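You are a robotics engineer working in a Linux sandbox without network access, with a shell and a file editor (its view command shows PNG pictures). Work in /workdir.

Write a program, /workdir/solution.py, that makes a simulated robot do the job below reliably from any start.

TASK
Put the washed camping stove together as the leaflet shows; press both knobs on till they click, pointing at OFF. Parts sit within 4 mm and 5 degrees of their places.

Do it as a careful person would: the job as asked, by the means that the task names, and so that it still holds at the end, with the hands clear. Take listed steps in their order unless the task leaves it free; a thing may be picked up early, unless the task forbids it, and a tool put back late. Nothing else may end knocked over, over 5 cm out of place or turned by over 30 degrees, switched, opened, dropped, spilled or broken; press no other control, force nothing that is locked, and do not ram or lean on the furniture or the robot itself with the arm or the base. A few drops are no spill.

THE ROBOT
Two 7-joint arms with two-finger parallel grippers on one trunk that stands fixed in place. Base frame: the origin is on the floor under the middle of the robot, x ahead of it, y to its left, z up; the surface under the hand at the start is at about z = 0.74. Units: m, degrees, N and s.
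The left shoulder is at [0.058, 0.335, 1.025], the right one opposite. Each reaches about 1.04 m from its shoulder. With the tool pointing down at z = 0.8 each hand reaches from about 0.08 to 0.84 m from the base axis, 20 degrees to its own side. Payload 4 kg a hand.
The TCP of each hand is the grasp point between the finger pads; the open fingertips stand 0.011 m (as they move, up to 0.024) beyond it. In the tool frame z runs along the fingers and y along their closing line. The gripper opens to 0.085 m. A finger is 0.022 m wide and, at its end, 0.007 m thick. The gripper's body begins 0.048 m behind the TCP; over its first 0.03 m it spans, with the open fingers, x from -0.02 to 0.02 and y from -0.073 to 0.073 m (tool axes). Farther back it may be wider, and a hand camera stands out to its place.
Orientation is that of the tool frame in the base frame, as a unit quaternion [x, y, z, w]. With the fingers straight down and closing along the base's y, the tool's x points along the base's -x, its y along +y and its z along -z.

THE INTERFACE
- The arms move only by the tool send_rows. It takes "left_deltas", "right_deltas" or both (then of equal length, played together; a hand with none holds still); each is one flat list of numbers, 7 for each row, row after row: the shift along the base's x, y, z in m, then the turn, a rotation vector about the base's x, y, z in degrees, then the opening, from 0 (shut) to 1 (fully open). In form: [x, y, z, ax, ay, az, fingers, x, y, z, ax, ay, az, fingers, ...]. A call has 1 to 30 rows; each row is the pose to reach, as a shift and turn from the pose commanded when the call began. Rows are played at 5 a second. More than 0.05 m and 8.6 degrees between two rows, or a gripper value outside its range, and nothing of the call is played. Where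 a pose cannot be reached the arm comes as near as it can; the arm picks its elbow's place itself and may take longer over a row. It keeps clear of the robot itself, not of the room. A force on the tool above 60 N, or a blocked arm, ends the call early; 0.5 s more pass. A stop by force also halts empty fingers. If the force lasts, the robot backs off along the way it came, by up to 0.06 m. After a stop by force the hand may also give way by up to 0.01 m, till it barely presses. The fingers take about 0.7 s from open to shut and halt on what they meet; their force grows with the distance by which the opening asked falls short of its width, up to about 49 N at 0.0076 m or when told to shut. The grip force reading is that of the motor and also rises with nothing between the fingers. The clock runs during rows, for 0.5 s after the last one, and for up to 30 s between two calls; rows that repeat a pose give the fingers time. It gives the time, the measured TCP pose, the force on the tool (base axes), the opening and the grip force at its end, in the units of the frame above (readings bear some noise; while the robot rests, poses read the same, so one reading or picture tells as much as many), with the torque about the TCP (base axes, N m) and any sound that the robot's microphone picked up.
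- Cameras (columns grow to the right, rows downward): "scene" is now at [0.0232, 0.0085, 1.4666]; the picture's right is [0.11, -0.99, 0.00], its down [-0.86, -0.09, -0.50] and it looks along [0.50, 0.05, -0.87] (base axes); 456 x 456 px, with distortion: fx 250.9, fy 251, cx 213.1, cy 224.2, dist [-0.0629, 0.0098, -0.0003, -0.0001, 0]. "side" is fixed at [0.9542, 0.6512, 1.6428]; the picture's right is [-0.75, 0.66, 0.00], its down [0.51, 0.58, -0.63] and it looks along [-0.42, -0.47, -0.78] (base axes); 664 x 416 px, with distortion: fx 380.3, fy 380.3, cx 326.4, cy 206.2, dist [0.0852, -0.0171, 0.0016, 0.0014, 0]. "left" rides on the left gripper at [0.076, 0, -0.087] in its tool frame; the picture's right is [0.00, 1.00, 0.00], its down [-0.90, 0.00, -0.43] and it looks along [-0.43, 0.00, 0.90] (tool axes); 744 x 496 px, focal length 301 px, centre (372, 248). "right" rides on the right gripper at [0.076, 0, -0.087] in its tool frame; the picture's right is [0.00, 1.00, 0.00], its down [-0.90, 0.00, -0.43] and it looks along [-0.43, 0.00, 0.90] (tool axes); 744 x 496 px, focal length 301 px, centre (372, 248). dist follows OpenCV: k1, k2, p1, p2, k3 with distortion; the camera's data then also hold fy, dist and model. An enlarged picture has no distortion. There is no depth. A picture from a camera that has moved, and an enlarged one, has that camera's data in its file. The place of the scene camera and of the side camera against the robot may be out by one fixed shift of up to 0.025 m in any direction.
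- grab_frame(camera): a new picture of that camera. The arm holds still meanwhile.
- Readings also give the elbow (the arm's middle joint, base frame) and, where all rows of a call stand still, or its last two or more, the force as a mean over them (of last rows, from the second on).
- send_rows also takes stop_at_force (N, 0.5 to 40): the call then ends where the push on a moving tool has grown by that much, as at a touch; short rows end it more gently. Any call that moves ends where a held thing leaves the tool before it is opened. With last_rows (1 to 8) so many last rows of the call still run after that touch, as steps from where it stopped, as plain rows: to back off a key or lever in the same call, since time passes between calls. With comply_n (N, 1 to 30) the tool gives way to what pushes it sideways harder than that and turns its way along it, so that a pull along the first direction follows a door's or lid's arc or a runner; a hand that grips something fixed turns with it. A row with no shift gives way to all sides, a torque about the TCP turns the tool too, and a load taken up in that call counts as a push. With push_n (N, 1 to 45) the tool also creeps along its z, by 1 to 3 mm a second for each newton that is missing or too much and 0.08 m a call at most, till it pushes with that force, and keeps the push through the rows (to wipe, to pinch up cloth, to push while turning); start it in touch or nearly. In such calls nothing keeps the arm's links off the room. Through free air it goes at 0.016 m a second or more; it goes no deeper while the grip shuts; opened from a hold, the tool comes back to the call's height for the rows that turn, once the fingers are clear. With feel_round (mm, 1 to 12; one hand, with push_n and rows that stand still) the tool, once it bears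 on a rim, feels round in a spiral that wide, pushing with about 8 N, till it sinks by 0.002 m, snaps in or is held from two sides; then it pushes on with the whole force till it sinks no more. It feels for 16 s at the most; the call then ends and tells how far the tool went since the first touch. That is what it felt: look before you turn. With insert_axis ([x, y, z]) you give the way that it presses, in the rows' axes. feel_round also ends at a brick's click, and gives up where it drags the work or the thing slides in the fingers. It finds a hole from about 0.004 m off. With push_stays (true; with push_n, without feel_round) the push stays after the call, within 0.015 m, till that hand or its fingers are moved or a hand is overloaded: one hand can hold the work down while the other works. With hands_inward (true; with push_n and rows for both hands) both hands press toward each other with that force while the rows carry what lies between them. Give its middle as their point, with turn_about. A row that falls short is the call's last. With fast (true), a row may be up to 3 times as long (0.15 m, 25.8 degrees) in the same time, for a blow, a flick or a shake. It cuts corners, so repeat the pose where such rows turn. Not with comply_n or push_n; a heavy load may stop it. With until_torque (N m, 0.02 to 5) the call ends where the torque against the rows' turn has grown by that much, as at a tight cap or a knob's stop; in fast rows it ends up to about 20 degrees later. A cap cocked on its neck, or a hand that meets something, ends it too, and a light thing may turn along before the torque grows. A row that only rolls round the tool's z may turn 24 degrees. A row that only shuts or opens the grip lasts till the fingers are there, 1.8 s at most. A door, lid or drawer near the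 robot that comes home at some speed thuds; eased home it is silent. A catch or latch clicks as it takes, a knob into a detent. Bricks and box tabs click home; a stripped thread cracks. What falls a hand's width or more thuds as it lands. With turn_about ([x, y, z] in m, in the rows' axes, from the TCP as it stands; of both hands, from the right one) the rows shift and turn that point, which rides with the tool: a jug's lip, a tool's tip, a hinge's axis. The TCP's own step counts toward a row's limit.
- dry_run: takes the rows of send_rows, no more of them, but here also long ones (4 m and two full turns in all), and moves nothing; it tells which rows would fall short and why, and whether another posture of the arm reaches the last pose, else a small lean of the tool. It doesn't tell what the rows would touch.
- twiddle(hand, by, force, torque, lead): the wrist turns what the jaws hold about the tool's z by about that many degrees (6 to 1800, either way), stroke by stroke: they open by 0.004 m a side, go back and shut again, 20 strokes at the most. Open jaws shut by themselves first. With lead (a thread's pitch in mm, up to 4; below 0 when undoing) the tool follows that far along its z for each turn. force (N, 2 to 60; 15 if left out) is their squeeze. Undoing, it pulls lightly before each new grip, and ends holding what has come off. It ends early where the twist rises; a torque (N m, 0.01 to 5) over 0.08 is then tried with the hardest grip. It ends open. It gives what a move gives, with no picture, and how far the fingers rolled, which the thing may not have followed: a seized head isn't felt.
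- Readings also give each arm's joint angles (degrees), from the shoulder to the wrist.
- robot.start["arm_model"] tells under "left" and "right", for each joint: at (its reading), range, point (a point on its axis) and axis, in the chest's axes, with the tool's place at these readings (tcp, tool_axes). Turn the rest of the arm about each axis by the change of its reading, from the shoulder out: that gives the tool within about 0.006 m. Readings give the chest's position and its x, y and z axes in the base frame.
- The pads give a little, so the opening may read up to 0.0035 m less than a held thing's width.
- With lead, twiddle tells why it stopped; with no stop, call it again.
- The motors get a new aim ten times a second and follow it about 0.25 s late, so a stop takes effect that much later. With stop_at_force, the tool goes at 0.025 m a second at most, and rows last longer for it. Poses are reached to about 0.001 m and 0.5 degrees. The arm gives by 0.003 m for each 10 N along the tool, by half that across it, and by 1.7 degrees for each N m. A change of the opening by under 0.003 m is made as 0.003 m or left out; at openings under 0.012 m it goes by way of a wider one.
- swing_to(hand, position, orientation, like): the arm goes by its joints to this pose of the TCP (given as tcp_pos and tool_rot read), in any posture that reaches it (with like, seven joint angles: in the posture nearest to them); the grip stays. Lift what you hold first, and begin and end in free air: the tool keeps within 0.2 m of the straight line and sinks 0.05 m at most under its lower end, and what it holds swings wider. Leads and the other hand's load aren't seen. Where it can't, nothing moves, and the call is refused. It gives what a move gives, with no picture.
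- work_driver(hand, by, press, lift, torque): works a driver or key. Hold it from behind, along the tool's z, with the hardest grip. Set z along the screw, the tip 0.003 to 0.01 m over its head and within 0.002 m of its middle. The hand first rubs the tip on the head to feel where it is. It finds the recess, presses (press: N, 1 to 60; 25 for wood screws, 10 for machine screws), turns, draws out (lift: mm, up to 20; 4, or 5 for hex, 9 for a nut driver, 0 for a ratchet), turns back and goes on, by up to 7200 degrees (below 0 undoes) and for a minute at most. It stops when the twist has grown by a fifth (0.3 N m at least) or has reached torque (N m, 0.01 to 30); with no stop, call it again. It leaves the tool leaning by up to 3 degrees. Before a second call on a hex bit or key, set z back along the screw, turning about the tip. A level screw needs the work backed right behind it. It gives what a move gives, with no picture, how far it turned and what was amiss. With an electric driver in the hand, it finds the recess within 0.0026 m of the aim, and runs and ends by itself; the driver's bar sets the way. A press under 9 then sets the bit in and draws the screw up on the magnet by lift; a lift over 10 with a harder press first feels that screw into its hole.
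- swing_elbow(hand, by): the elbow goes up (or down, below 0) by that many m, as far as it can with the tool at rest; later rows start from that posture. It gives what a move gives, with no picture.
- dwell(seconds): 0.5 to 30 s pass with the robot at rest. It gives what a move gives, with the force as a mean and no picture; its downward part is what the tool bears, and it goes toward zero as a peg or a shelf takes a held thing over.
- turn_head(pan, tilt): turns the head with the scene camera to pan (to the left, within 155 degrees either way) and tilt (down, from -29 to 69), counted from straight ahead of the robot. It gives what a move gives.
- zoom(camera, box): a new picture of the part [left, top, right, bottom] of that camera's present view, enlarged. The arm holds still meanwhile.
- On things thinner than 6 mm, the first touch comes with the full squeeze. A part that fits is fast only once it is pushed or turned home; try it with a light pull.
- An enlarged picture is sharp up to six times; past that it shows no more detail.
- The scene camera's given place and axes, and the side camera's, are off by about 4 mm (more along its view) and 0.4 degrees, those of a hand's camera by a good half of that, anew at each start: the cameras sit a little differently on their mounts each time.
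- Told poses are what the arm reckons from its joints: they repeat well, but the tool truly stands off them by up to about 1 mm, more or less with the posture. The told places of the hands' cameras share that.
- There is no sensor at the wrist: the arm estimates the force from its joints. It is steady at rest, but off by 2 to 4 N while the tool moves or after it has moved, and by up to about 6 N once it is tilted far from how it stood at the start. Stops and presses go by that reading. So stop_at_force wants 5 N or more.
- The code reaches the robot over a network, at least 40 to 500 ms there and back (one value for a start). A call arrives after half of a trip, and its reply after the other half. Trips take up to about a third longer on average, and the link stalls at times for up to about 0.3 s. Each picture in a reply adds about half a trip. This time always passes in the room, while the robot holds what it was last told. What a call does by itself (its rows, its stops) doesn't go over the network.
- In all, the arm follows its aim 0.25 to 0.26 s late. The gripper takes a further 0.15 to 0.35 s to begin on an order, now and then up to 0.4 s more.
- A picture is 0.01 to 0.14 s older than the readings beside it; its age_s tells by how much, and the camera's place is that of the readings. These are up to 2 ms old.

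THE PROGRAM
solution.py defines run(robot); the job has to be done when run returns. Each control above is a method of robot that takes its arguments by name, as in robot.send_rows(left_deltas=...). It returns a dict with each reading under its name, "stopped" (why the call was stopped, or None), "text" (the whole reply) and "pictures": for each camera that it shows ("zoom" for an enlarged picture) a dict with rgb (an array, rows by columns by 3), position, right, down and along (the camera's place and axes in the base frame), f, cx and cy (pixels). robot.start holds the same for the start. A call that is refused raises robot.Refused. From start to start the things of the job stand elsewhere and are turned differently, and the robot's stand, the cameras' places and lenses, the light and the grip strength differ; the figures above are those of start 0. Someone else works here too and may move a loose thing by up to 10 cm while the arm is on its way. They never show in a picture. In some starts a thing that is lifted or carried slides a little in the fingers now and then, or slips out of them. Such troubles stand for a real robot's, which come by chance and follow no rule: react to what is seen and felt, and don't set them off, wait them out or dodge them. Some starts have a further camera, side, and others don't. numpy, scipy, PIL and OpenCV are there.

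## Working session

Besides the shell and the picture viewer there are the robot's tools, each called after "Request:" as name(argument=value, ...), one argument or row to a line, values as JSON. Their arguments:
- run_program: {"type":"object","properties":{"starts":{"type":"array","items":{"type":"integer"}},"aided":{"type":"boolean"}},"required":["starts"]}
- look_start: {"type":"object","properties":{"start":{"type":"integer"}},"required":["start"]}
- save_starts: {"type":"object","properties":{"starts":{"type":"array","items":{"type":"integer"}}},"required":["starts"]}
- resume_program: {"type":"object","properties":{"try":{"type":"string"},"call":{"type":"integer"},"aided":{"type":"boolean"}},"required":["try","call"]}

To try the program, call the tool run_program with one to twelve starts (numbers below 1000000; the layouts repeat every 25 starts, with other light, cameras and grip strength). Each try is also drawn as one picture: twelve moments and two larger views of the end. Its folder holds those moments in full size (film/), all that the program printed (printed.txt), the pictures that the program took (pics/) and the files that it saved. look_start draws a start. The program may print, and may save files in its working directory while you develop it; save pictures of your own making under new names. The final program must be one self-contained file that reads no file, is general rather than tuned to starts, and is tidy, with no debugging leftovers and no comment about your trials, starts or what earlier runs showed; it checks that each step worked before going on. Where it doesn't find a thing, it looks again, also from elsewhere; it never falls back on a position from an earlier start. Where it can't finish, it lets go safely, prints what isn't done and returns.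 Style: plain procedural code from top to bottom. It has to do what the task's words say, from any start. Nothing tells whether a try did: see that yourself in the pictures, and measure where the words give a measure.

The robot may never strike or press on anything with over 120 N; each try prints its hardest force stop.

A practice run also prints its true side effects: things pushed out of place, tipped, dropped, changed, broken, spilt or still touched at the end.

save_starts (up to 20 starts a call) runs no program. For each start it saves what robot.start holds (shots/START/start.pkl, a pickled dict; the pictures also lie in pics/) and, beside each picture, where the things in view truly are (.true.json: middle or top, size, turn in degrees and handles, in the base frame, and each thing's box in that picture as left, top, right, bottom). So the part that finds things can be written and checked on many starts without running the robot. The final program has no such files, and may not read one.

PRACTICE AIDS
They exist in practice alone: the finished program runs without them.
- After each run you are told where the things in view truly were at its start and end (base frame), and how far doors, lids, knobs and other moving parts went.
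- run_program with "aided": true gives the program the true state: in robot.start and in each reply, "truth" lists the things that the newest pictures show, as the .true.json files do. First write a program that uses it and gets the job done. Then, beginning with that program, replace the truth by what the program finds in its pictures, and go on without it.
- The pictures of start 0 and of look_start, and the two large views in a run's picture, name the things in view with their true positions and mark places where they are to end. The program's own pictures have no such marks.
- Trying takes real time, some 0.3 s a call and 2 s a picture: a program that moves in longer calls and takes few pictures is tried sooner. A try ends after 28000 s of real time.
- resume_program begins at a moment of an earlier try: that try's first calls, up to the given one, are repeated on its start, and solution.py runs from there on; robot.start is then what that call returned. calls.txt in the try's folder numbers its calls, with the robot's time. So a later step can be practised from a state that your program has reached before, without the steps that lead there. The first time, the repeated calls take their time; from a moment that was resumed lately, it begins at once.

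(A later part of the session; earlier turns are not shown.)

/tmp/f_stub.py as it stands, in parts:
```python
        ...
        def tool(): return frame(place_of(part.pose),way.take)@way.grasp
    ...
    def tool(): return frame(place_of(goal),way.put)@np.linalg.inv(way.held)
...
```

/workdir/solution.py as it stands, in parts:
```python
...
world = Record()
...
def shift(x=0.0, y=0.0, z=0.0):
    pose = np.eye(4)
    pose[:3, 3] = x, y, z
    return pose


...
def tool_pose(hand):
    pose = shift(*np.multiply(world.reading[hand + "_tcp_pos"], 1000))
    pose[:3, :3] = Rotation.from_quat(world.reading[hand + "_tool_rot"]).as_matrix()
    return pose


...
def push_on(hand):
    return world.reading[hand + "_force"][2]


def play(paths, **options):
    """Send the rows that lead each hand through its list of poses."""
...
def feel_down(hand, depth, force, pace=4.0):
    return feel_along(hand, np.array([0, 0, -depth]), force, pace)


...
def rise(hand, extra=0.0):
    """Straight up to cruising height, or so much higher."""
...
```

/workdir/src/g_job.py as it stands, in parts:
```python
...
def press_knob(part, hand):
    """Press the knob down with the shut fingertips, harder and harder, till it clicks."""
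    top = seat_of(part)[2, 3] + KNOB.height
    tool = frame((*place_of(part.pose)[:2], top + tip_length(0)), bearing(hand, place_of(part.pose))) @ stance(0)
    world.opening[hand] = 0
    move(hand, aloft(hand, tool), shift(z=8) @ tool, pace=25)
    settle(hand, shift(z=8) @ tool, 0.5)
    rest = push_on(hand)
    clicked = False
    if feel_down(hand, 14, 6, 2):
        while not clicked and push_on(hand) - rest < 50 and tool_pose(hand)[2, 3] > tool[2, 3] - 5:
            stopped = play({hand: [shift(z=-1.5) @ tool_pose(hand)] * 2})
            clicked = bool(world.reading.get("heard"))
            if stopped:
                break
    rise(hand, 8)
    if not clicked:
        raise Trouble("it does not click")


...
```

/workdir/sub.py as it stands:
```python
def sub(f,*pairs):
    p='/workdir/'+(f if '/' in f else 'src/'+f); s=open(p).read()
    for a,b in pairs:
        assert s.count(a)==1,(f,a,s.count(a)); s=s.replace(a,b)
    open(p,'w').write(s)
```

```bash
cd /workdir; cat sub.py; cat rep.py; cat src/z_log.py
```

```text
def sub(f,*pairs):
    p='/workdir/'+(f if '/' in f else 'src/'+f); s=open(p).read()
    for a,b in pairs:
        assert s.count(a)==1,(f,a,s.count(a)); s=s.replace(a,b)
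    open(p,'w').write(s)
import sys,glob,re,numpy as np
"""anomalies in logs"""
for run in [r for p in sys.argv[1:] for r in sorted(glob.glob('/workdir/runs/'+p))]:
    L=open(run+'/log.txt').read().split('\n'); print('#####',run.split('/')[-1],[l for l in L if l.startswith('END')])
    cur='';seen=set()
    for l in L:
        bad=False
        if l.startswith('=='):
            cur=l.split(' t=')[0][3:]; bad=float((re.findall(r'cost ([\d.]+)',l) or [99])[0])>8; n=0
            if bad: print('  ',l)
            continue
        q=re.search(r'q(-?[\d.]+)',l); q=float(q.group(1)) if q else 1
        e=re.search(r"err \[([^\]]*)\]",l); e=np.array(e.group(1).split(),float) if e else np.zeros(3)
        w=l.split()
        if not w or w[0] in('END','stove','--') or l.startswith('The stove'): continue
        if w[0]=='calib': bad=q<.8
        elif w[0]=='found': bad='MISSING' in l or 'found #013' not in l; l=l[:70] if 'MISSING' not in l else l
        elif w[0]=='low': bad=q<.74 or np.abs(e).max()>1.7
        elif w[0]=='hand':
            v=np.array(re.search(r"\[([^\]]*)\]",l).group(1).split(),float)
            bad='shield' not in cur and (q<.6 or np.abs(e).max()>1.9 or np.abs(v[:5]).max()>2.2)
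        elif w[0]=='seat':
            v=np.array(re.search(r"\[([^\]]*)\]",l).group(1).split(),float); bad=q<.75 or np.abs(v).max()>2.7
        elif w[0]=='check': bad=q<.65 or 'BAD' in l or np.abs(e).max()>2.2
        elif w[0]=='down':
            v=np.array(re.search(r"\[([^\]]*)\]",l).group(1).split(),float); bad=abs(v[2])>1.6 or w[2]=='take'
        elif w[0]=='pressed': bad=False
        elif w[0]=='[heard:': bad='snap' not in l or 'press_knob' not in l
        elif w[0]=='STOPPED': bad=True; l=l.replace('; the commanded pose is now the measured one','').replace('stopped in ','').replace('the held thing ','')
        else: bad='held thing' not in l
        if bad: print('  ',''.join(x[0] for x in cur.replace('(','').split()),l.strip().replace('array','')[:170])


import os as _os, pickle as _pk, sys as _sys, time as _time
np.set_printoptions(suppress=True,precision=1,linewidth=200)
_J=[]; _prepare=prepare; _n=[0]; _run=run; _calls=[0]
_TN={'knob':'stove knob'}
def _true(kind,near):
    T=getattr(world,'truth',None) or []
    c=[t for t in T if t['name']==_TN.get(kind.name,kind.name)]
    if not c: return ''
    t=min(c,key=lambda t:norm(np.array(t['centre'][:2])*1e3-place_of(near)[:2]))
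    e=middle_of(kind,near)-np.array(t['centre'])*1e3
    return 'err %s'%e+(' yaw %.1f'%wrap(yaw_of(near)-t['yaw']-(45 if kind is PAN else 90),kind.symmetry) if kind.symmetry>10 else '')+' tilt %.1f/%s'%(tilt_of(near),t['tilt'])
class _Spy:
    def __init__(s,r): s._r=r; s.start=r.start; s.Refused=r.Refused
    def __getattr__(s,k):
        def f(**kw):
            _calls[0]+=1; r=getattr(s._r,k)(**kw)
            if r.get('pictures'):
                T=r.get('truth'); world.truth=T['things'] if isinstance(T,dict) else T
            for l in r['text'].split('\n'):
                if 'heard' in l: print('   [%s (%r) at %s in %s]'%(l,r.get('heard'),r.get('clock'),_sys._getframe(2).f_code.co_name))
            if k=='swing_to': print('   SWING',kw['hand'],world.reading[kw['hand']+'_joint angles'],'->',r[kw['hand']+'_joint angles'])
            for h in HANDS:
                if h+'_joint angles' in r: _J.append(r[h+'_joint angles'])
            if k=='send_rows' and 'short' in r['text']: print('   SHORT',[l for l in r['text'].split('\n') if 'short' in l][:2],[(h,r[h+'_joint angles'],np.round(np.multiply(r[h+'_tcp_pos'],1e3))) for h in HANDS if h+'_deltas' in kw])
            if r.get('stopped') and 'stop_at_force' not in kw: print('   STOPPED',r['stopped'],r.get('clock'),[(h,np.round(np.multiply(r[h+'_tcp_pos'],1e3))) for h in HANDS if h+'_deltas' in kw])
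            return r
        return f
def _stack():
    f=_sys._getframe(1); names=[]; part=None
    while f:
        if f.f_code.co_name[0] not in '_<' and f.f_globals is globals(): names.append(f.f_code.co_name)
        if part is None and f.f_code.co_name in ('attend_to','fit_part','search','check_seat') : part=f.f_locals.get('part')
        f=f.f_back
    return names,part
def prepare(shot,hand,tool,opening):
    d={k:v for k,v in shot.items() if k!='rgb'}; d['png']=cv2.imencode('.png',shot['rgb'])[1]
    names,part=_stack()
    tag=names[2]+(' '+part.kind.name if part else '')
    state=dict(camera={h:vars(c).copy() for h,c in world.camera.items()},stove=world.stove,edge=world.table_edge,parts=[(p.pose,p.home,p.done) for p in world.parts],part=part and [p is part for p in world.parts].index(True),held=getattr(world,'carried',None) and world.carried.held)
    _pk.dump(dict(shot=d,hand=hand,tool=tool,opening=opening,truth=getattr(world,'truth',None),tag=tag,clock=world.reading['clock'],state=state),open('pic%03d.pkl'%_n[0],'wb')); _n[0]+=1
    return _prepare(shot,hand,tool,opening)
def _wrap(name,after):
    fn=globals()[name]
    def _g(*a,**k):
        r=fn(*a,**k); after(r,*a); return r
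    globals()[name]=_g
_last=[None]
_wrap('locate',lambda r,*a:_last.__setitem__(0,r))
def _q(): return '#%03d q%.2f'%(_n[0]-1,_last[0].quality)
_wrap('calibrate',lambda r,h:print('calib',h,_q(),place_of(world.camera[h].mount)))
_wrap('find_stove',lambda r,p:print('stove',r,None if world.stove is None else (place_of(world.stove),round(yaw_of(world.stove),2),round(world.table_edge-world.stove[0,3],1)),[round(c.tint,2) for c in world.camera.values()]))
_wrap('find_parts',lambda r,p:print('found #%03d'%(_n[0]-1),'; '.join('%s %s'%(''.join(w[0] for w in q.kind.name.split()),'MISSING' if q.pose is None else place_of(q.pose)[:2].round()) for q in world.parts if not q.done)))
def _ws(r): return r and (r.hand,'lean %.0f'%r.lean,'cost %.1f'%r.cost)
_take=take
def take(part,choose):
    def _c():
        r=choose(); print('==',name_of(part),'t=%.0f'%world.reading['clock'],_ws(r),'' if upright_on_table(part.pose) else 'TILT %.0f goal %s'%(tilt_of(part.pose),r and round(tilt_of(r.goal@r.spin)))); return r
    return _take(part,_c)
_wrap('plan_slide',lambda r,p:print('== slide',r and (round(r.cost,1),r.steps[2:,:2].round().tolist())))
_wrap('find_tumbled',lambda r,k,*a:print('  tumbled',k.name,None if r is None else _true(k,r)))
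_wrap('confirm',lambda r,k,h,p:print('  confirm #%03d q%.2f'%(_n[0]-1,r.quality),'stands' if upright_on_table(r.pose) else 'stray',place_of(inv(world.stove)@r.pose).round(),_true(k,r.pose)))
_wrap('look_closely',lambda r,h,p:print('  low',_q(),_true(p.kind,p.pose)))
_wrap('look_in_hand',lambda r,w:print('  hand',_q(),'w %.1f'%grip_width(w.hand),step_of(w.grasp@w.held),_true(w.part.kind,tool_pose(w.hand)@w.held)))
_wrap('look_at_seat',lambda r,p,h:print('  seat',_q(),step_of(inv(seat_of(p))@r)[[0,1,5]]))
_wrap('check_seat',lambda r,p,h,s:print('  check',p.kind.name.replace(' ','_'),_q(),'ok' if r else 'BAD',step_of(inv(s)@_last[0].pose),_true(p.kind,_last[0].pose)))
def _fd(r,h,*a):
    f=_sys._getframe(2)
    while f.f_code.co_name=='feel_down': f=f.f_back
    L=f.f_locals
    if 'tool' in L: print('  down in',f.f_code.co_name,r,place_of(tool_pose(h))-place_of(L['tool']),'F',world.reading[h+'_force']) if r or f.f_code.co_name!='take' else None
_wrap('feel_along',_fd)
_rise=rise
def rise(hand,*a):
    f=_sys._getframe(1)
    if f.f_code.co_name=='press_knob': print('  pressed',world.reading[hand+'_force'],place_of(tool_pose(hand))-place_of(f.f_locals['tool']))
    return _rise(hand,*a)
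_attend=attend_to
def attend_to(part):
    s={k:v for k,v in vars(world).items() if k not in('robot','reading','parts','truth')}
    s['parts']=[{k:v for k,v in vars(p).items() if k!='kind'} for p in world.parts]
    _os.path.exists('snap%04d.pkl'%_calls[0]) or _pk.dump(s,open('snap%04d.pkl'%_calls[0],'wb')); print('-- call',_calls[0],name_of(part))
    return _attend(part)
def run(robot):
    import io,contextlib,traceback
    with open('log.txt','w') as f, contextlib.redirect_stdout(f):
        try: _run(_Spy(robot))
        except Exception: traceback.print_exc(file=f)
        print('JOINTS',np.min(_J,axis=0),np.max(_J,axis=0))
        print('END t=%.0f cpu=%.0f'%(world.reading['clock'],_time.process_time()))
    print(''.join(open('log.txt').readlines()[-3:]))
```

```bash
cd /workdir; python3 - <<'E'
from sub import sub
sub('g_job.py',('''    clicked = False
    if feel_down(hand, 14, 6, 2):
        while not clicked and push_on(hand) - rest < 50 and tool_pose(hand)[2, 3] > tool[2, 3] - 5:
            stopped = play({hand: [shift(z=-1.5) @ tool_pose(hand)] * 2})
            clicked = bool(world.reading.get("heard"))
            if stopped:
                break
    rise(hand, 8)
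''','''    feel_down(hand, 14, 6, 2)
    while not world.reading.get("heard") and push_on(hand) - rest < 50 and tool_pose(hand)[2, 3] > tool[2, 3] - 5:
        if play({hand: [shift(z=-1.5) @ tool_pose(hand)] * 2}):
            break
    clicked = world.reading.get("heard")
    rise(hand, 8)
'''))
E
./build.sh clean; diff solution.py solution_v35.py; awk 'length>120' solution.py | wc -l; sed -n 520,1000p solution.py
```

```text
1404,1408c1404,1410
<     feel_down(hand, 14, 6, 2)
<     while not world.reading.get("heard") and push_on(hand) - rest < 50 and tool_pose(hand)[2, 3] > tool[2, 3] - 5:
<         if play({hand: [shift(z=-1.5) @ tool_pose(hand)] * 2}):
<             break
<     clicked = world.reading.get("heard")
---
>     clicked = False
>     if feel_down(hand, 14, 6, 2):
>         while not clicked and push_on(hand) - rest < 50 and tool_pose(hand)[2, 3] > tool[2, 3] - 5:
>             stopped = play({hand: [shift(z=-1.5) @ tool_pose(hand)] * 2})
>             clicked = bool(world.reading.get("heard"))
>             if stopped:
>                 break
0
    if world.carried and world.carried.hand == hand:
        lowest = min(lowest, heights_of(world.carried.part.kind, tool @ world.carried.held).min())
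    return cruising_height() - lowest


def aloft(hand, tool):
    return shift(z=sag_of(hand, tool)) @ tool


def rise(hand, extra=0.0):
    """Straight up to cruising height, or so much higher."""
    goal = shift(z=extra) @ aloft(hand, tool_pose(hand))
    # After a push the arm's aim lies lower than the hand, so the first try may end short.
    for _ in range(2):
        if goal[2, 3] - tool_pose(hand)[2, 3] > 2:
            stopped = play({hand: way_to(hand, [goal], 25.0)})
            if stopped:
                raise Trouble(stopped)


def cross_to(hand, goal, pace=38.0):
    """Over the table to the goal, passing in front of the leaflet, and higher up if the hand dips as it turns."""
    start, goals = tool_pose(hand), []
    if world.stove is not None and abs(start[1, 3] - goal[1, 3]) > 60:
        limit = world.stove[0, 3] + 20
        goals = [shift(x=limit - end[0, 3]) @ end for end in (start, goal) if end[0, 3] > limit + 30]
    sag = max(sag_of(hand, pose) for pose in way_to(hand, [*goals, goal], pace))
    if sag > 8:
        goals = [shift(z=sag) @ pose for pose in (start, *goals, goal)]
    move(hand, *goals, goal, pace=pace)


def rest_pose(hand):
    return frame((330, 560 * SIDE[hand], 1050), 35 * SIDE[hand]) @ stance(0)


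def park(hand):
    if gap_between(tool_pose(hand), rest_pose(hand)) > 30:
        rise(hand, 40)
        cross_to(hand, rest_pose(hand))


def unwind(hand):
    """Bring the arm back to its usual posture if its shoulder has wound itself up."""
    joints, goal = world.reading[hand + "_joint angles"], rest_pose(hand)
    if abs(joints[0]) > 120 or abs(joints[2]) > 100 or joints[1] < -5:
        park(hand)
        try:
            world.reading = world.robot.swing_to(hand=hand, position=(place_of(goal) / 1000).tolist(), like=REST_JOINTS,
                                                 orientation=Rotation.from_matrix(goal[:3, :3]).as_quat().tolist())
        except world.robot.Refused as refusal:
            print(f"The {hand} arm keeps its posture: {refusal}")


def get_ready(hand):
    """Clear the table's air of the other hand, and lift this one to cruising height."""
    park("left" if hand == "right" else "right")
    unwind(hand)
    rise(hand, 10)


# ---------------------------------------------------------------- pictures

def take_picture(hand, spot=None, radius=0.0):
    """The hand camera's whole view, or an enlarged one of so much round a spot."""
    tool, camera = tool_pose(hand), world.camera[hand]
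    if spot is None:
        shot = world.robot.grab_frame(camera=hand)["pictures"][hand]
    else:
        local = apply(inv(tool @ camera.mount), spot[None])[0]
        half = camera.size / camera.size[1] * np.clip(camera.focus * radius / local[2], 42, camera.size[1] / 2 - 1)
        middle = np.clip(camera.size / 2 + camera.focus * local[:2] / local[2], half, camera.size - half)
        shot = world.robot.zoom(camera=hand, box=[int(v) for v in (*middle - half, *middle + half)])["pictures"]["zoom"]
    return prepare(shot, hand, tool, grip_width(hand))


def prepare(shot, hand, tool, opening):
    """A picture with its camera's data, and with a map of where the fingers leave it free."""
    colour = cv2.GaussianBlur(shot["rgb"].astype(np.float32), (0, 0), 0.8)
    picture = Record(hand=hand, tool=tool, pose=tool @ world.camera[hand].mount, focus=shot["f"], colour=colour,
                     centre=np.array([shot["cx"], shot["cy"]]), size=np.array(colour.shape[1::-1]), layers={})
    picture.free = np.pad(np.ones(np.subtract(colour.shape[:2], 6), np.float32), 3)
    half, tip = opening / 2, tip_length(opening)
    pieces = ([(11.5, half - 0.5, half + 7.5, tip), (11.5, half - 0.5, half + 7.5, tip - 38)],
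              [(8.5, half, half + 11, tip - 7), (8.5, half, half + 16, tip - 14), (13, half, half + 18, tip - 38)],
              [(20, half - 1, half + 14, tip - 44), (15, half, half + 32, tip - 46), (20, 0, 66 + half / 4, -82)])
    for side in (1, -1):
        for piece in pieces:
            corners = np.array([(x * a, y * side, z) for x, *ys, z in piece for y in ys for a in (1, -1)])
            cv2.fillConvexPoly(picture.free, cv2.convexHull(project(picture, apply(tool, corners)).astype(np.int32)), 0)
    return picture


def project(picture, points):
    return to_pixels(picture, apply(inv(picture.pose), points))


def to_pixels(picture, local):
    return picture.centre - 0.5 + picture.focus * local[..., :2] / np.maximum(local[..., 2:], 10)


def pixel_size(picture, points):
    """How many millimetres a pixel covers at these points."""
    return max(np.median((points - place_of(picture.pose)) @ picture.pose[:3, 2]), 10) / picture.focus


def sample(image, pixels):
    return cv2.remap(image, pixels.astype(np.float32), None, cv2.INTER_LINEAR)


def warmth_of(colour):
    return np.log((colour[..., 0] + 15) / (colour[..., 2] + 15))


def edges_in(colour):
    """For each pixel a complex number: how clear an edge it has, and twice the direction across it."""
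    levels = np.log(colour + 15)
    slope = (cv2.Sobel(levels, -1, 1, 0) + 1j * cv2.Sobel(levels, -1, 0, 1)) / 8
    return (slope ** 2).mean(axis=2) / ((np.abs(slope) ** 2).mean(axis=2) + 0.014 ** 2)


def layers_of(picture, shrink):
    """The picture made smaller, as layers: the share of each paint, then its edges with their directions doubled."""
    if shrink not in picture.layers:
        colour, free = (cv2.resize(image, None, fx=1 / shrink, fy=1 / shrink, interpolation=cv2.INTER_AREA)
                        for image in (picture.colour, picture.free))
        edges = edges_in(cv2.GaussianBlur(colour, (0, 0), 0.8) if shrink > 1 else colour)
        bright = np.log(colour + 15).mean(axis=2)
        bright -= np.percentile(bright[free >= np.median(free)], 70)
        warm = np.clip((warmth_of(colour) - world.camera[picture.hand].tint - 0.1) / 0.1, 0, 1)
        dark = np.clip((-0.3 - bright) / 0.25, 0, 1) * (1 - warm)
        layers = np.dstack([np.ones_like(free), dark, warm, 1 - dark - warm, 1 - warm, edges.real, edges.imag])
        picture.layers[shrink] = np.pad(layers * (free > 0.99)[..., None], ((1, 1), (1, 1), (0, 0))).astype(np.float32)
    return picture.layers[shrink]


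# ---------------------------------------------------------------- matching shapes to pictures

def facing(edges, eyes):
    """Which of the edges are turned to a camera at this place in the shape's own frame, or to each of many."""
    first, second = (eyes @ edges[:, face].T > (edges[:, 0] * edges[:, face]).sum(axis=1) for face in (2, 3))
    return first != second


def agreement(shape, picture, poses, grain, stride=1):
    """For each pose, how well the shape's edges and paint show in the picture: about 1 at best, about 0 by chance."""
    points, ways, *_ = np.moveaxis(shape.edges[::stride].astype(np.float32), 1, 0)
    views = (inv(picture.pose) @ poses).astype(np.float32)
    shrink = int(np.clip(round(0.6 * grain / pixel_size(picture, place_of(poses))), 1, 12))
    layers = layers_of(picture, shrink)

    def read(pixels):
        cells = np.clip((pixels + 0.5) / shrink + 1, 0, np.subtract(layers.shape[1::-1], 1)).astype(int)
        return layers[cells[..., 1], cells[..., 0]]

    shown = facing(shape.edges[::stride], -np.einsum("kij,ki->kj", views[:, :3, :3], place_of(views)))
    pixels = to_pixels(picture, apply(views, points))
    way = (to_pixels(picture, apply(views, points + ways)) - pixels) @ (1, 1j) + 1e-9
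    way = (way / np.abs(way)) ** 2
    usual = (way * shown).sum(axis=1, keepdims=True) / (shown.sum(axis=1, keepdims=True) + 1)
    weights = shown / (1 + shape.balance * (way * usual.conj()).real)
    found, spots = read(pixels) * weights[..., None], read(to_pixels(picture, apply(views, shape.spots)))
    edges = -(found[..., -2] * way.real + found[..., -1] * way.imag).sum(axis=1)
    edges /= np.maximum(found[..., ANY].sum(axis=1), 0.6 * weights.sum(axis=1) + 1)
    paint = (spots[..., shape.paint].sum(axis=1) + 0.25) / (spots[..., ANY].sum(axis=1) + 0.5)
    return edges * (0.25 + 0.75 * paint)


def edge_offsets(picture, edges, reach):
    """The visible edge points, the ways across them, how far along these the picture has its edge, and how clearly."""
    eye = place_of(picture.pose)
    points, ways, *_ = np.moveaxis(edges, 1, 0)
    across = unit(np.cross(ways, points - eye))
    size = pixel_size(picture, points)
    reach = max(reach, 1.5 * size)
    count = int(np.ceil(reach / size)) + 2
    offsets = size * np.arange(-count, count + 1)
    pixels = project(picture, points[:, None] + offsets[:, None] * across[:, None])
    along = (project(picture, points + size * ways) - project(picture, points))[:, None]
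    profile = sum(sample(picture.colour, pixels + step * along) for step in (-1.5, 0, 1.5)) / 3
    slope = np.sqrt(((profile[:, 2:] - profile[:, :-2]) ** 2).mean(axis=2)) / 2
    before, middle, after = slope[:, :-2], slope[:, 1:-1], slope[:, 2:]
    contrast = middle / (profile[:, 2:-2].mean(axis=2) + 15) * ((middle >= before) & (middle > after))
    best = np.arange(len(points)), (np.sqrt(contrast) * np.exp(-(offsets[2:-2] / reach) ** 2)).argmax(axis=1)
    before, middle, after = before[best], middle[best], after[best]
    fraction = np.clip((before - after) / np.minimum(before - 2 * middle + after, -1e-6), -1, 1) / 2
    offset = offsets[2:-2][best[1]] + size * fraction
    seen = sample(picture.free, pixels[:, [count - 3, count + 3]]).min(axis=1) > 0.99
    seen &= facing(edges, eye)
    return points[seen], across[seen], offset[seen], np.clip(contrast[best] / 0.02 - 0.3, 0, 1)[seen], size


def refine(shape, picture, pose, spread, reach, prior):
    """The pose at which the shape's edges lie best on those of the picture, and the share of them that do.

    The spread tells how far it may differ from the prior pose, along and about its own axes.
    """
    spread = np.array(spread, float)
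    for narrowing in (1, 1, 0.7, 0.5, 0.4, 0.3, 0.25, 0.2):
        points, across, offset, trust, size = edge_offsets(picture, moved(pose, shape.edges), reach * narrowing)
        levers = np.radians(np.cross(points - place_of(pose), across))
        rows = spread * np.c_[across @ pose[:3, :3], levers @ pose[:3, :3]]
        weight = trust / (1 + (offset / max(reach * narrowing / 2, 0.7 * size)) ** 2) ** 2 / (0.3 ** 2 + size ** 2)
        drift = step_of(inv(prior) @ pose) / np.maximum(spread, 1e-3) * (spread > 0)
        step = np.linalg.solve(np.eye(6) + rows.T @ (weight[:, None] * rows), rows.T @ (weight * offset) - drift)
        pose = pose @ motion(spread * step)
    hits = (trust > 0.3) & (np.abs(offset) < 0.35 + size)
    return pose, hits.sum() / max(len(hits), 0.25 * len(shape.edges))


def poses_round(middle, reach, step, turns=(0,)):
    """A level grid of poses round the given one, each with these turns."""
    xs, ys = (step * np.arange(-(extent // step), extent // step + 1) for extent in np.broadcast_to(reach, 2))
    poses = np.tile(np.array([middle @ turn("z", angle) for angle in turns]), (len(xs), len(ys), 1, 1, 1))
    poses[..., 0, 3] += xs[:, None, None]
    poses[..., 1, 3] += ys[:, None]
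    return poses.reshape(-1, 4, 4)


def scatter(pose, spread, count):
    """Poses strewn round the given one, some close by and some as far as the spread suggests."""
    steps = np.random.default_rng(0).normal(size=(count, 6)) * np.linspace(0, 1.3, count)[:, None] ** 0.5
    return pose @ motion(steps * spread)


def best_poses(shape, pictures, poses, grain, count, apart):
    """So many of the poses that agree best with the pictures and are not close to each other, with their scores."""
    def score(some, stride=1):
        return np.mean([agreement(shape, picture, some, grain, stride) for picture in pictures], axis=0)

    if len(poses) > 3000:
        stride = max(len(shape.edges) // 30, 1)
        rough = np.concatenate([score(poses[first:first + 10000], stride) for first in range(0, len(poses), 10000)])
        poses = poses[np.argsort(-rough)[:1200]]
    scores, chosen = score(poses), []
    while len(chosen) < count and scores.max() > -1:
        chosen.append(Record(pose=poses[scores.argmax()], score=scores.max(), picture=pictures[0]))
        scores[norm(place_of(poses) - place_of(chosen[-1].pose), axis=1) < apart] = -1
    return chosen


def sweep(shape, picture, level, grain, turns=(0,)):
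    """The poses on a level plane, all over the picture, at which the shape's main rim shows best."""
    rims = shape.edges[np.abs(shape.edges[:, 1, 2]) < 0.1]
    heights = rims[:, 0, 2]
    alike = np.abs(heights[:, None] - heights) < 2.6
    points, ways, *_ = np.moveaxis(rims[alike[np.argmax(alike.sum(axis=1) + heights / 100)]], 1, 0)
    xs, ys = (grain * np.arange(-(reach // grain), reach // grain + 1) for reach in (260, 320))
    ray = picture.pose[:3, :3] @ (0, -0.3, 1)
    middle = place_of(picture.pose) + ray * (level - picture.pose[2, 3]) / ray[2]
    places = middle + np.dstack([*np.meshgrid(xs, ys), np.zeros((len(ys), len(xs)))])
    pixels = project(picture, places + (0, 0, points[:, 2].mean()))
    colour = cv2.GaussianBlur(picture.colour, (0, 0), grain / 4)
    field = edges_in(sample(colour, pixels)) * cv2.erode(sample(picture.free, pixels), None)
    half, peaks = int(norm(points[:, :2], axis=1).max() / grain) + 2, []
    for angle in turns:
        spin = np.exp(1j * np.radians(angle))
        cells = np.rint(points[:, :2] @ (1, 1j) * spin / grain + half * (1 + 1j))
        pattern = np.zeros((2 * half + 1, 2 * half + 1), complex)
        np.add.at(pattern, (cells.imag.astype(int), cells.real.astype(int)), (ways[:, :2] @ (1, 1j) * spin) ** 2)
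        score = -sum(cv2.filter2D(part(field).astype(np.float32), -1, part(pattern), borderType=cv2.BORDER_CONSTANT)
                     for part in (np.real, np.imag)) / len(points)
        top = (score == cv2.dilate(score, np.ones((5, 5)))) & (score > 0.1)
        peaks += [(value, place, angle) for value, place in zip(score[top], places[top])]
    peaks.sort(key=lambda peak: -peak[0])
    return np.array([frame(place, angle) for _, place, angle in peaks[:60]] + [shift(*middle)])


def locate(shape, picture, poses, grain, spread, prior=None):
    """The best fit that starts from one of the poses.  Its quality is near 1 when the thing is plainly there."""
    fits = best_poses(shape, [picture], poses, grain, 4, 1.6 * grain)
    for fit in fits:
        fit.pose, share = refine(shape, picture, fit.pose, spread, 1.4 * grain, fit.pose if prior is None else prior)
        fit.quality = (share + agreement(shape, picture, fit.pose[None], grain)[0]) / 2
        fit.drift = 0 if prior is None else norm(step_of(inv(prior) @ fit.pose) / np.where(spread, spread, np.inf))
    return max(fits, key=lambda fit: fit.quality - 0.01 * fit.drift ** 2)


def add_turn(kind, fit, grain, spread):
    """The fit of a round outline, with the turn that the marks on the part show."""
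    if kind.marks is None:
        return fit
    turns = wrap(np.arange(72) * kind.symmetry / 72, kind.symmetry)
    turned = best_poses(kind.marks, [fit.picture], poses_round(fit.pose, 0, 1, turns), grain, 1, 1)[0]
    return locate(kind.shape, fit.picture, turned.pose[None], grain, (*spread[:5], 10))


def pin_down(kind, picture, pose, reach, grain):
    """The fit of a part that stands level within this reach of the pose."""
    turns = np.arange(-6, 6.1, 1.5) if kind is SHIELD else (0,)
    spread = (reach, reach, 0.4, 0, 0, 10 if kind is SHIELD else 0)
    fit = locate(kind.outline, picture, poses_round(pose, reach, grain, turns), grain, spread)
    return add_turn(kind, fit, grain, spread)


def pin_loosely(kind, picture, pose, spread, in_hand=False):
    """The fit of a part that may also lie higher, lower or tilted."""
    # A shield may be out of its stand, and a pan support's ring runs together with the stove's rim.
    plain = SHEET if kind is SHIELD else PAN.marks if kind is PAN and not in_hand else None
    spread = (*spread, 2 if plain else 0)
    fit = locate(plain or kind.outline, picture, scatter(pose, spread, 3000), 1.2, spread, pose)
    return fit if plain else add_turn(kind, fit, 1.2, spread)


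def pin_tumbled(kind, picture, pose):
    """The fit of a part in any attitude.  Of a small part's two ways up, that one wins which explains more edges."""
    spread = (3, 3, 3, 6, 6, 0) if can_roll(kind) else (3, 3, 3, 3, 3, 0 if kind is DRIP else 3)
    middle = shift(z=kind.height / 2)
    fits = [locate(kind.solid, picture, scatter(guess @ middle, spread, 3000) @ inv(middle), 1.2, spread, guess)
            for guess in (pose, pose @ turned_over(kind))[:1 + can_roll(kind)]]
    chance = 0.63 * max(fit.quality for fit in fits)
    for fit in fits:
        eye = place_of(inv(fit.pose) @ picture.pose)
        fit.support = facing(kind.solid.edges, eye).sum() * (fit.quality - chance)
        if kind in FLAMES:
            slots = slots_shape(kind.radius)
            fit.support += facing(slots.edges, eye).sum() * agreement(slots, picture, fit.pose[None], 1.2)[0]
    return max(fits, key=lambda fit: fit.support)


# ---------------------------------------------------------------- choosing a grasp

def seat_of(part):
    x, y = {KNOB.name: (SPINDLE_X, SPINDLE_Y), SHIELD.name: (CHANNEL_X, CHANNEL_Y)}.get(part.kind.name, (0, JET_Y))
    return world.stove @ frame((x, y * part.side, part.kind.seat), 45 if part.kind is PAN else 0)


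def on_stove(poses, margin=0.0):
    x, y, _ = np.moveaxis(place_of(inv(world.stove) @ poses), -1, 0)
    return (np.abs(x + 23) < 106 + margin) & (np.abs(y) < 195 + margin)


def obstacles(handled, spot):
    """Upright boxes with round corners, as (pose, half length, half width, corner radius, top); with the radius below
    zero, thin rings.

    The handled part is left out, and so is all that it is meant to sit on at the given spot.
    """
    boxes = []
    for side in (1, -1):
        boxes += [(world.stove @ shift(CHANNEL_X, CHANNEL_Y * side), 82, 7, 0, DECK + 24),
                  (world.stove @ shift(0, JET_Y * side), 0, 0, 10, DECK + 18),
                  (world.stove @ shift(SPINDLE_X, SPINDLE_Y * side), 0, 0, 3, DECK + 14)]
    for part in world.parts:
        if part is not handled and part.pose is not None:
            size = (75, 5, 0) if part.kind is SHIELD else (0, 0, -55) if part.kind is DRIP else (0, 0, part.kind.radius)
            top = heights_of(part.kind, part.pose).max() + 1
            boxes.append((frame(middle_of(part.kind, part.pose), yaw_of(part.pose)), *size, top))
    boxes = [box for box in boxes if gap_between(box[0], spot) > 6]
    stands = [part.home for part in world.parts if part.kind is SHIELD and part.home is not None]
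    boxes += [(stand, 84, 18, 0, TABLE + 30) for stand in stands]
    return boxes + [(world.stove @ shift(-23), 106, 195, 0, DECK)]


def leaflet_zone():
    """Boxes that fill the room behind the stove where the leaflet leans; it does not reach where a part has stood."""
    edges = world.leaflet_edges
    for part in world.parts:
        if part.pose is not None:
            x, y, _ = place_of(inv(world.stove) @ part.pose)
            if x + part.kind.radius > 190:
                side = 1 if y > 0 else -1
                edges[side] = min(edges[side], abs(y) - part.kind.radius - 15)
    middle, width = (edges[1] - edges[-1]) / 2, (edges[1] + edges[-1]) / 2
    return [(world.stove @ shift(250 + 17 * step, middle), 100, width, 0, TABLE + 35 * (step + 1)) for step in range(8)]


def room_to(box, points):
    """For each set of points, the least distance to the box; below zero inside it."""
    pose, length, width, radius, top = box
    flat = np.abs((points[..., :2] - pose[:2, 3]) @ turn("z", yaw_of(pose))[:2, :2]) - (length, width)
    beside = norm(np.maximum(flat, 0), axis=-1) + np.minimum(flat.max(axis=-1), 0)
    beside = beside - radius if radius >= 0 else np.abs(beside + radius) - 2
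    return np.maximum(beside, 2.5 * (points[..., 2] - top)).min(axis=-1)


def crowding(tools, opening, boxes):
    """A cost for each tool pose that grows as the hand comes close to anything."""
    points = apply(tools, gripper_points(opening))
    off_table = np.maximum(10 * (points[..., 2] - TABLE - 1), world.table_edge - points[..., 0]).min(axis=-1)
    rooms = np.array([room_to(box, points) for box in boxes] + [off_table])
    cost = np.where(rooms < 1, np.inf, (np.maximum(10 - rooms, 0) / 3) ** 2).sum(axis=0)
    return cost + (np.maximum(10 - np.min([room_to(box, points) for box in leaflet_zone()], axis=0), 0) / 5) ** 2


def strain(hand, tools):
    """A cost for each tool pose that grows toward the limits of the arm."""
    wrist, pointing = wrist_of(tools), tools[:, :3, 2]
    span, chord = norm(wrist - SHOULDER[hand], axis=1), unit(wrist - SHOULDER[hand])
    ahead = bearing(hand, wrist)
    twist = np.abs(wrap(heading_of(tools) - ahead))
    knee = np.arccos(np.clip((FOREARM ** 2 + span ** 2 - UPPER_ARM ** 2) / (2 * FOREARM * span), -1, 1))
    slope = np.arcsin(chord[:, 2]) - knee
    forearm = np.c_[np.cos(slope) * cos(ahead), np.cos(slope) * sin(ahead), np.sin(slope)]
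    bend = np.degrees(np.arccos(np.clip(np.sum(forearm * pointing, axis=1), -1, 1)))
    across = np.maximum(-SIDE[hand] * ahead - 30, 0)
    cost = (twist / 80) ** 2 + (np.maximum(np.abs(span - 490) - 180, 0) / 25) ** 2 + (across / 20) ** 2
    cost += (np.maximum(290 - norm(wrist[:, :2], axis=1), 0) / 6) ** 2
    # The elbow stands out opposite to where the tool points; beyond the table's ends it could meet a wall.
    outward = unit(np.cross(chord, np.cross(chord, pointing)))
    elbow_y = wrist[:, 1] + FOREARM * (np.sin(knee) * outward[:, 1] - np.cos(knee) * chord[:, 1])
    cost += (np.maximum(np.abs(elbow_y - world.stove[1, 3]) - 680, 0) / 10) ** 2
    for place in world.awkward[hand]:
        cost += np.maximum(80 - norm(wrist - place, axis=1), 0)
    return np.where((span < 718) & (span > 265) & (twist < 140) & (bend < 105), cost, np.inf)


def effort(hand, tools, pose, height):
    """The greater strain of holding a part at this pose and of lifting it to this height, for each tool pose."""
    raised = tools.copy()
    raised[:, 2, 3] += height - np.minimum(apply(tools, gripper_points(20))[..., 2].min(axis=1), pose[2, 3])
    return np.maximum(strain(hand, tools), strain(hand, raised))


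def grasps_for(kind, first_tilt, last_tilt):
    """The ways to hold a part that goes from one tilt to another, each with the tool's pose in the part's frame."""
    holds, leans, faces = kind.holds, range(0, 46, 5), [np.eye(4)]
    if first_tilt > 10 and kind is SHIELD:
        holds, leans = holds + [SHIELD_CORNER], range(0, 76, 5)
    elif first_tilt > 10:
        leans = sorted(range(-60, 61, 5), key=abs)
        if can_roll(kind) and first_tilt + last_tilt > 240:
            faces = [turned_over(kind)]
        elif can_roll(kind) and first_tilt + last_tilt > 110:
            leans = leans[:11]
            faces = [shift(z=kind.height / 2) @ turn("y", angle) @ shift(z=-14) for angle in (90, -90)]
    return [Record(hold=(x, y, z), lean=abs(lean),
                   grasp=face @ shift(x, y, z) @ stance(lean, roll) @ shift(8 * sin(lean), 0, -tip_length(kind.width)))
            for lean in leans for face in faces for x, y, z, roll in holds]


def plan(part, start, goal, tilt=0.0, kind=None):
    """The cheapest way to take the part at the start and put it down at the goal, tipped by the tilt; or None.

    It names the hand, the tool's pose in the part's frame, and the turn that the part gets against the goal.
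    """
    kind, best, limit, height = kind or part.kind, None, 60, cruising_height()
    angles = np.arange(0, 360, 10)
    spins = np.array([turn("z", angle) for angle in angles])
    fitting = ((angles[:, None] - angles) % kind.symmetry == 0) & (angles[:, None] % kind.grip_step == 0)
    tip = shift(z=-heights_of(kind, turn("y", tilt)).min() if tilt else 0) @ turn("y", tilt)
    round_start, round_goal = obstacles(part, start), obstacles(part, goal)
    for option in grasps_for(kind, tilt_of(start), abs(tilt)):
        taking, putting = start @ spins @ option.grasp, goal @ spins @ tip @ option.grasp
        costs = np.where(fitting, option.lean / 8 + (option.lean / 25) ** 4, np.inf)
        costs = np.array([costs + effort(hand, taking, start, height)[:, None] + effort(hand, putting, goal, height)
                          for hand in HANDS])
        if costs.min() < limit:
            costs += np.max([crowding(taking @ shift(z=-back), kind.width + 2 * kind.gap, round_start)
                             for back in ((0,) if tilt_of(start) < 10 else (0, 22, 45))], axis=0)[:, None]
            costs += crowding(putting, kind.width + 2 * min(kind.gap, 4), round_goal)
        if costs.min() < limit:
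            limit, (arm, first, last) = costs.min(), np.unravel_index(costs.argmin(), costs.shape)
            best = Record(cost=limit, part=part, hand=HANDS[arm], hold=option.hold, lean=option.lean,
                          grasp=spins[first] @ option.grasp, goal=goal, spin=spins[last] @ tip @ inv(spins[first]))
    return best


def cheapest(ways):
    return min(filter(None, ways), key=lambda way: way.cost, default=None)


def clear_spot(part):
    """A place on the table with much room round it, before the shoulder on the part's side."""
    xs, ys = np.arange(world.table_edge + 80, world.stove[0, 3], 20), world.stove[1, 3] + np.arange(-460, 461, 20)
    spots = np.array([(x, y, TABLE) for x in xs for y in ys])
    room = np.min([room_to(box, spots[:, None]) for box in obstacles(part, shift())], axis=0)
    remoteness = norm(spots[:, :2] - (560, np.copysign(330, part.pose[1, 3])), axis=1)
    return spots[np.argmax(np.minimum(room, 140) - remoteness / 10)]


def plan_rescue(part):
    """The way to put a stray part on a clear spot: upright if the hand can turn so far, else as nearly so as it can."""
    spot, ways = frame(clear_spot(part)), []
    for tilt in (0, 40, -40, 75, -75, 180) if can_roll(part.kind) else (0,):
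        way = plan(part, part.pose, spot, tilt) if -30 < tilt_of(part.pose) - abs(tilt) < 120 else None
        if way:
            way.cost += abs(tilt) / 4
            ways.append(way)
    return cheapest(ways)
```

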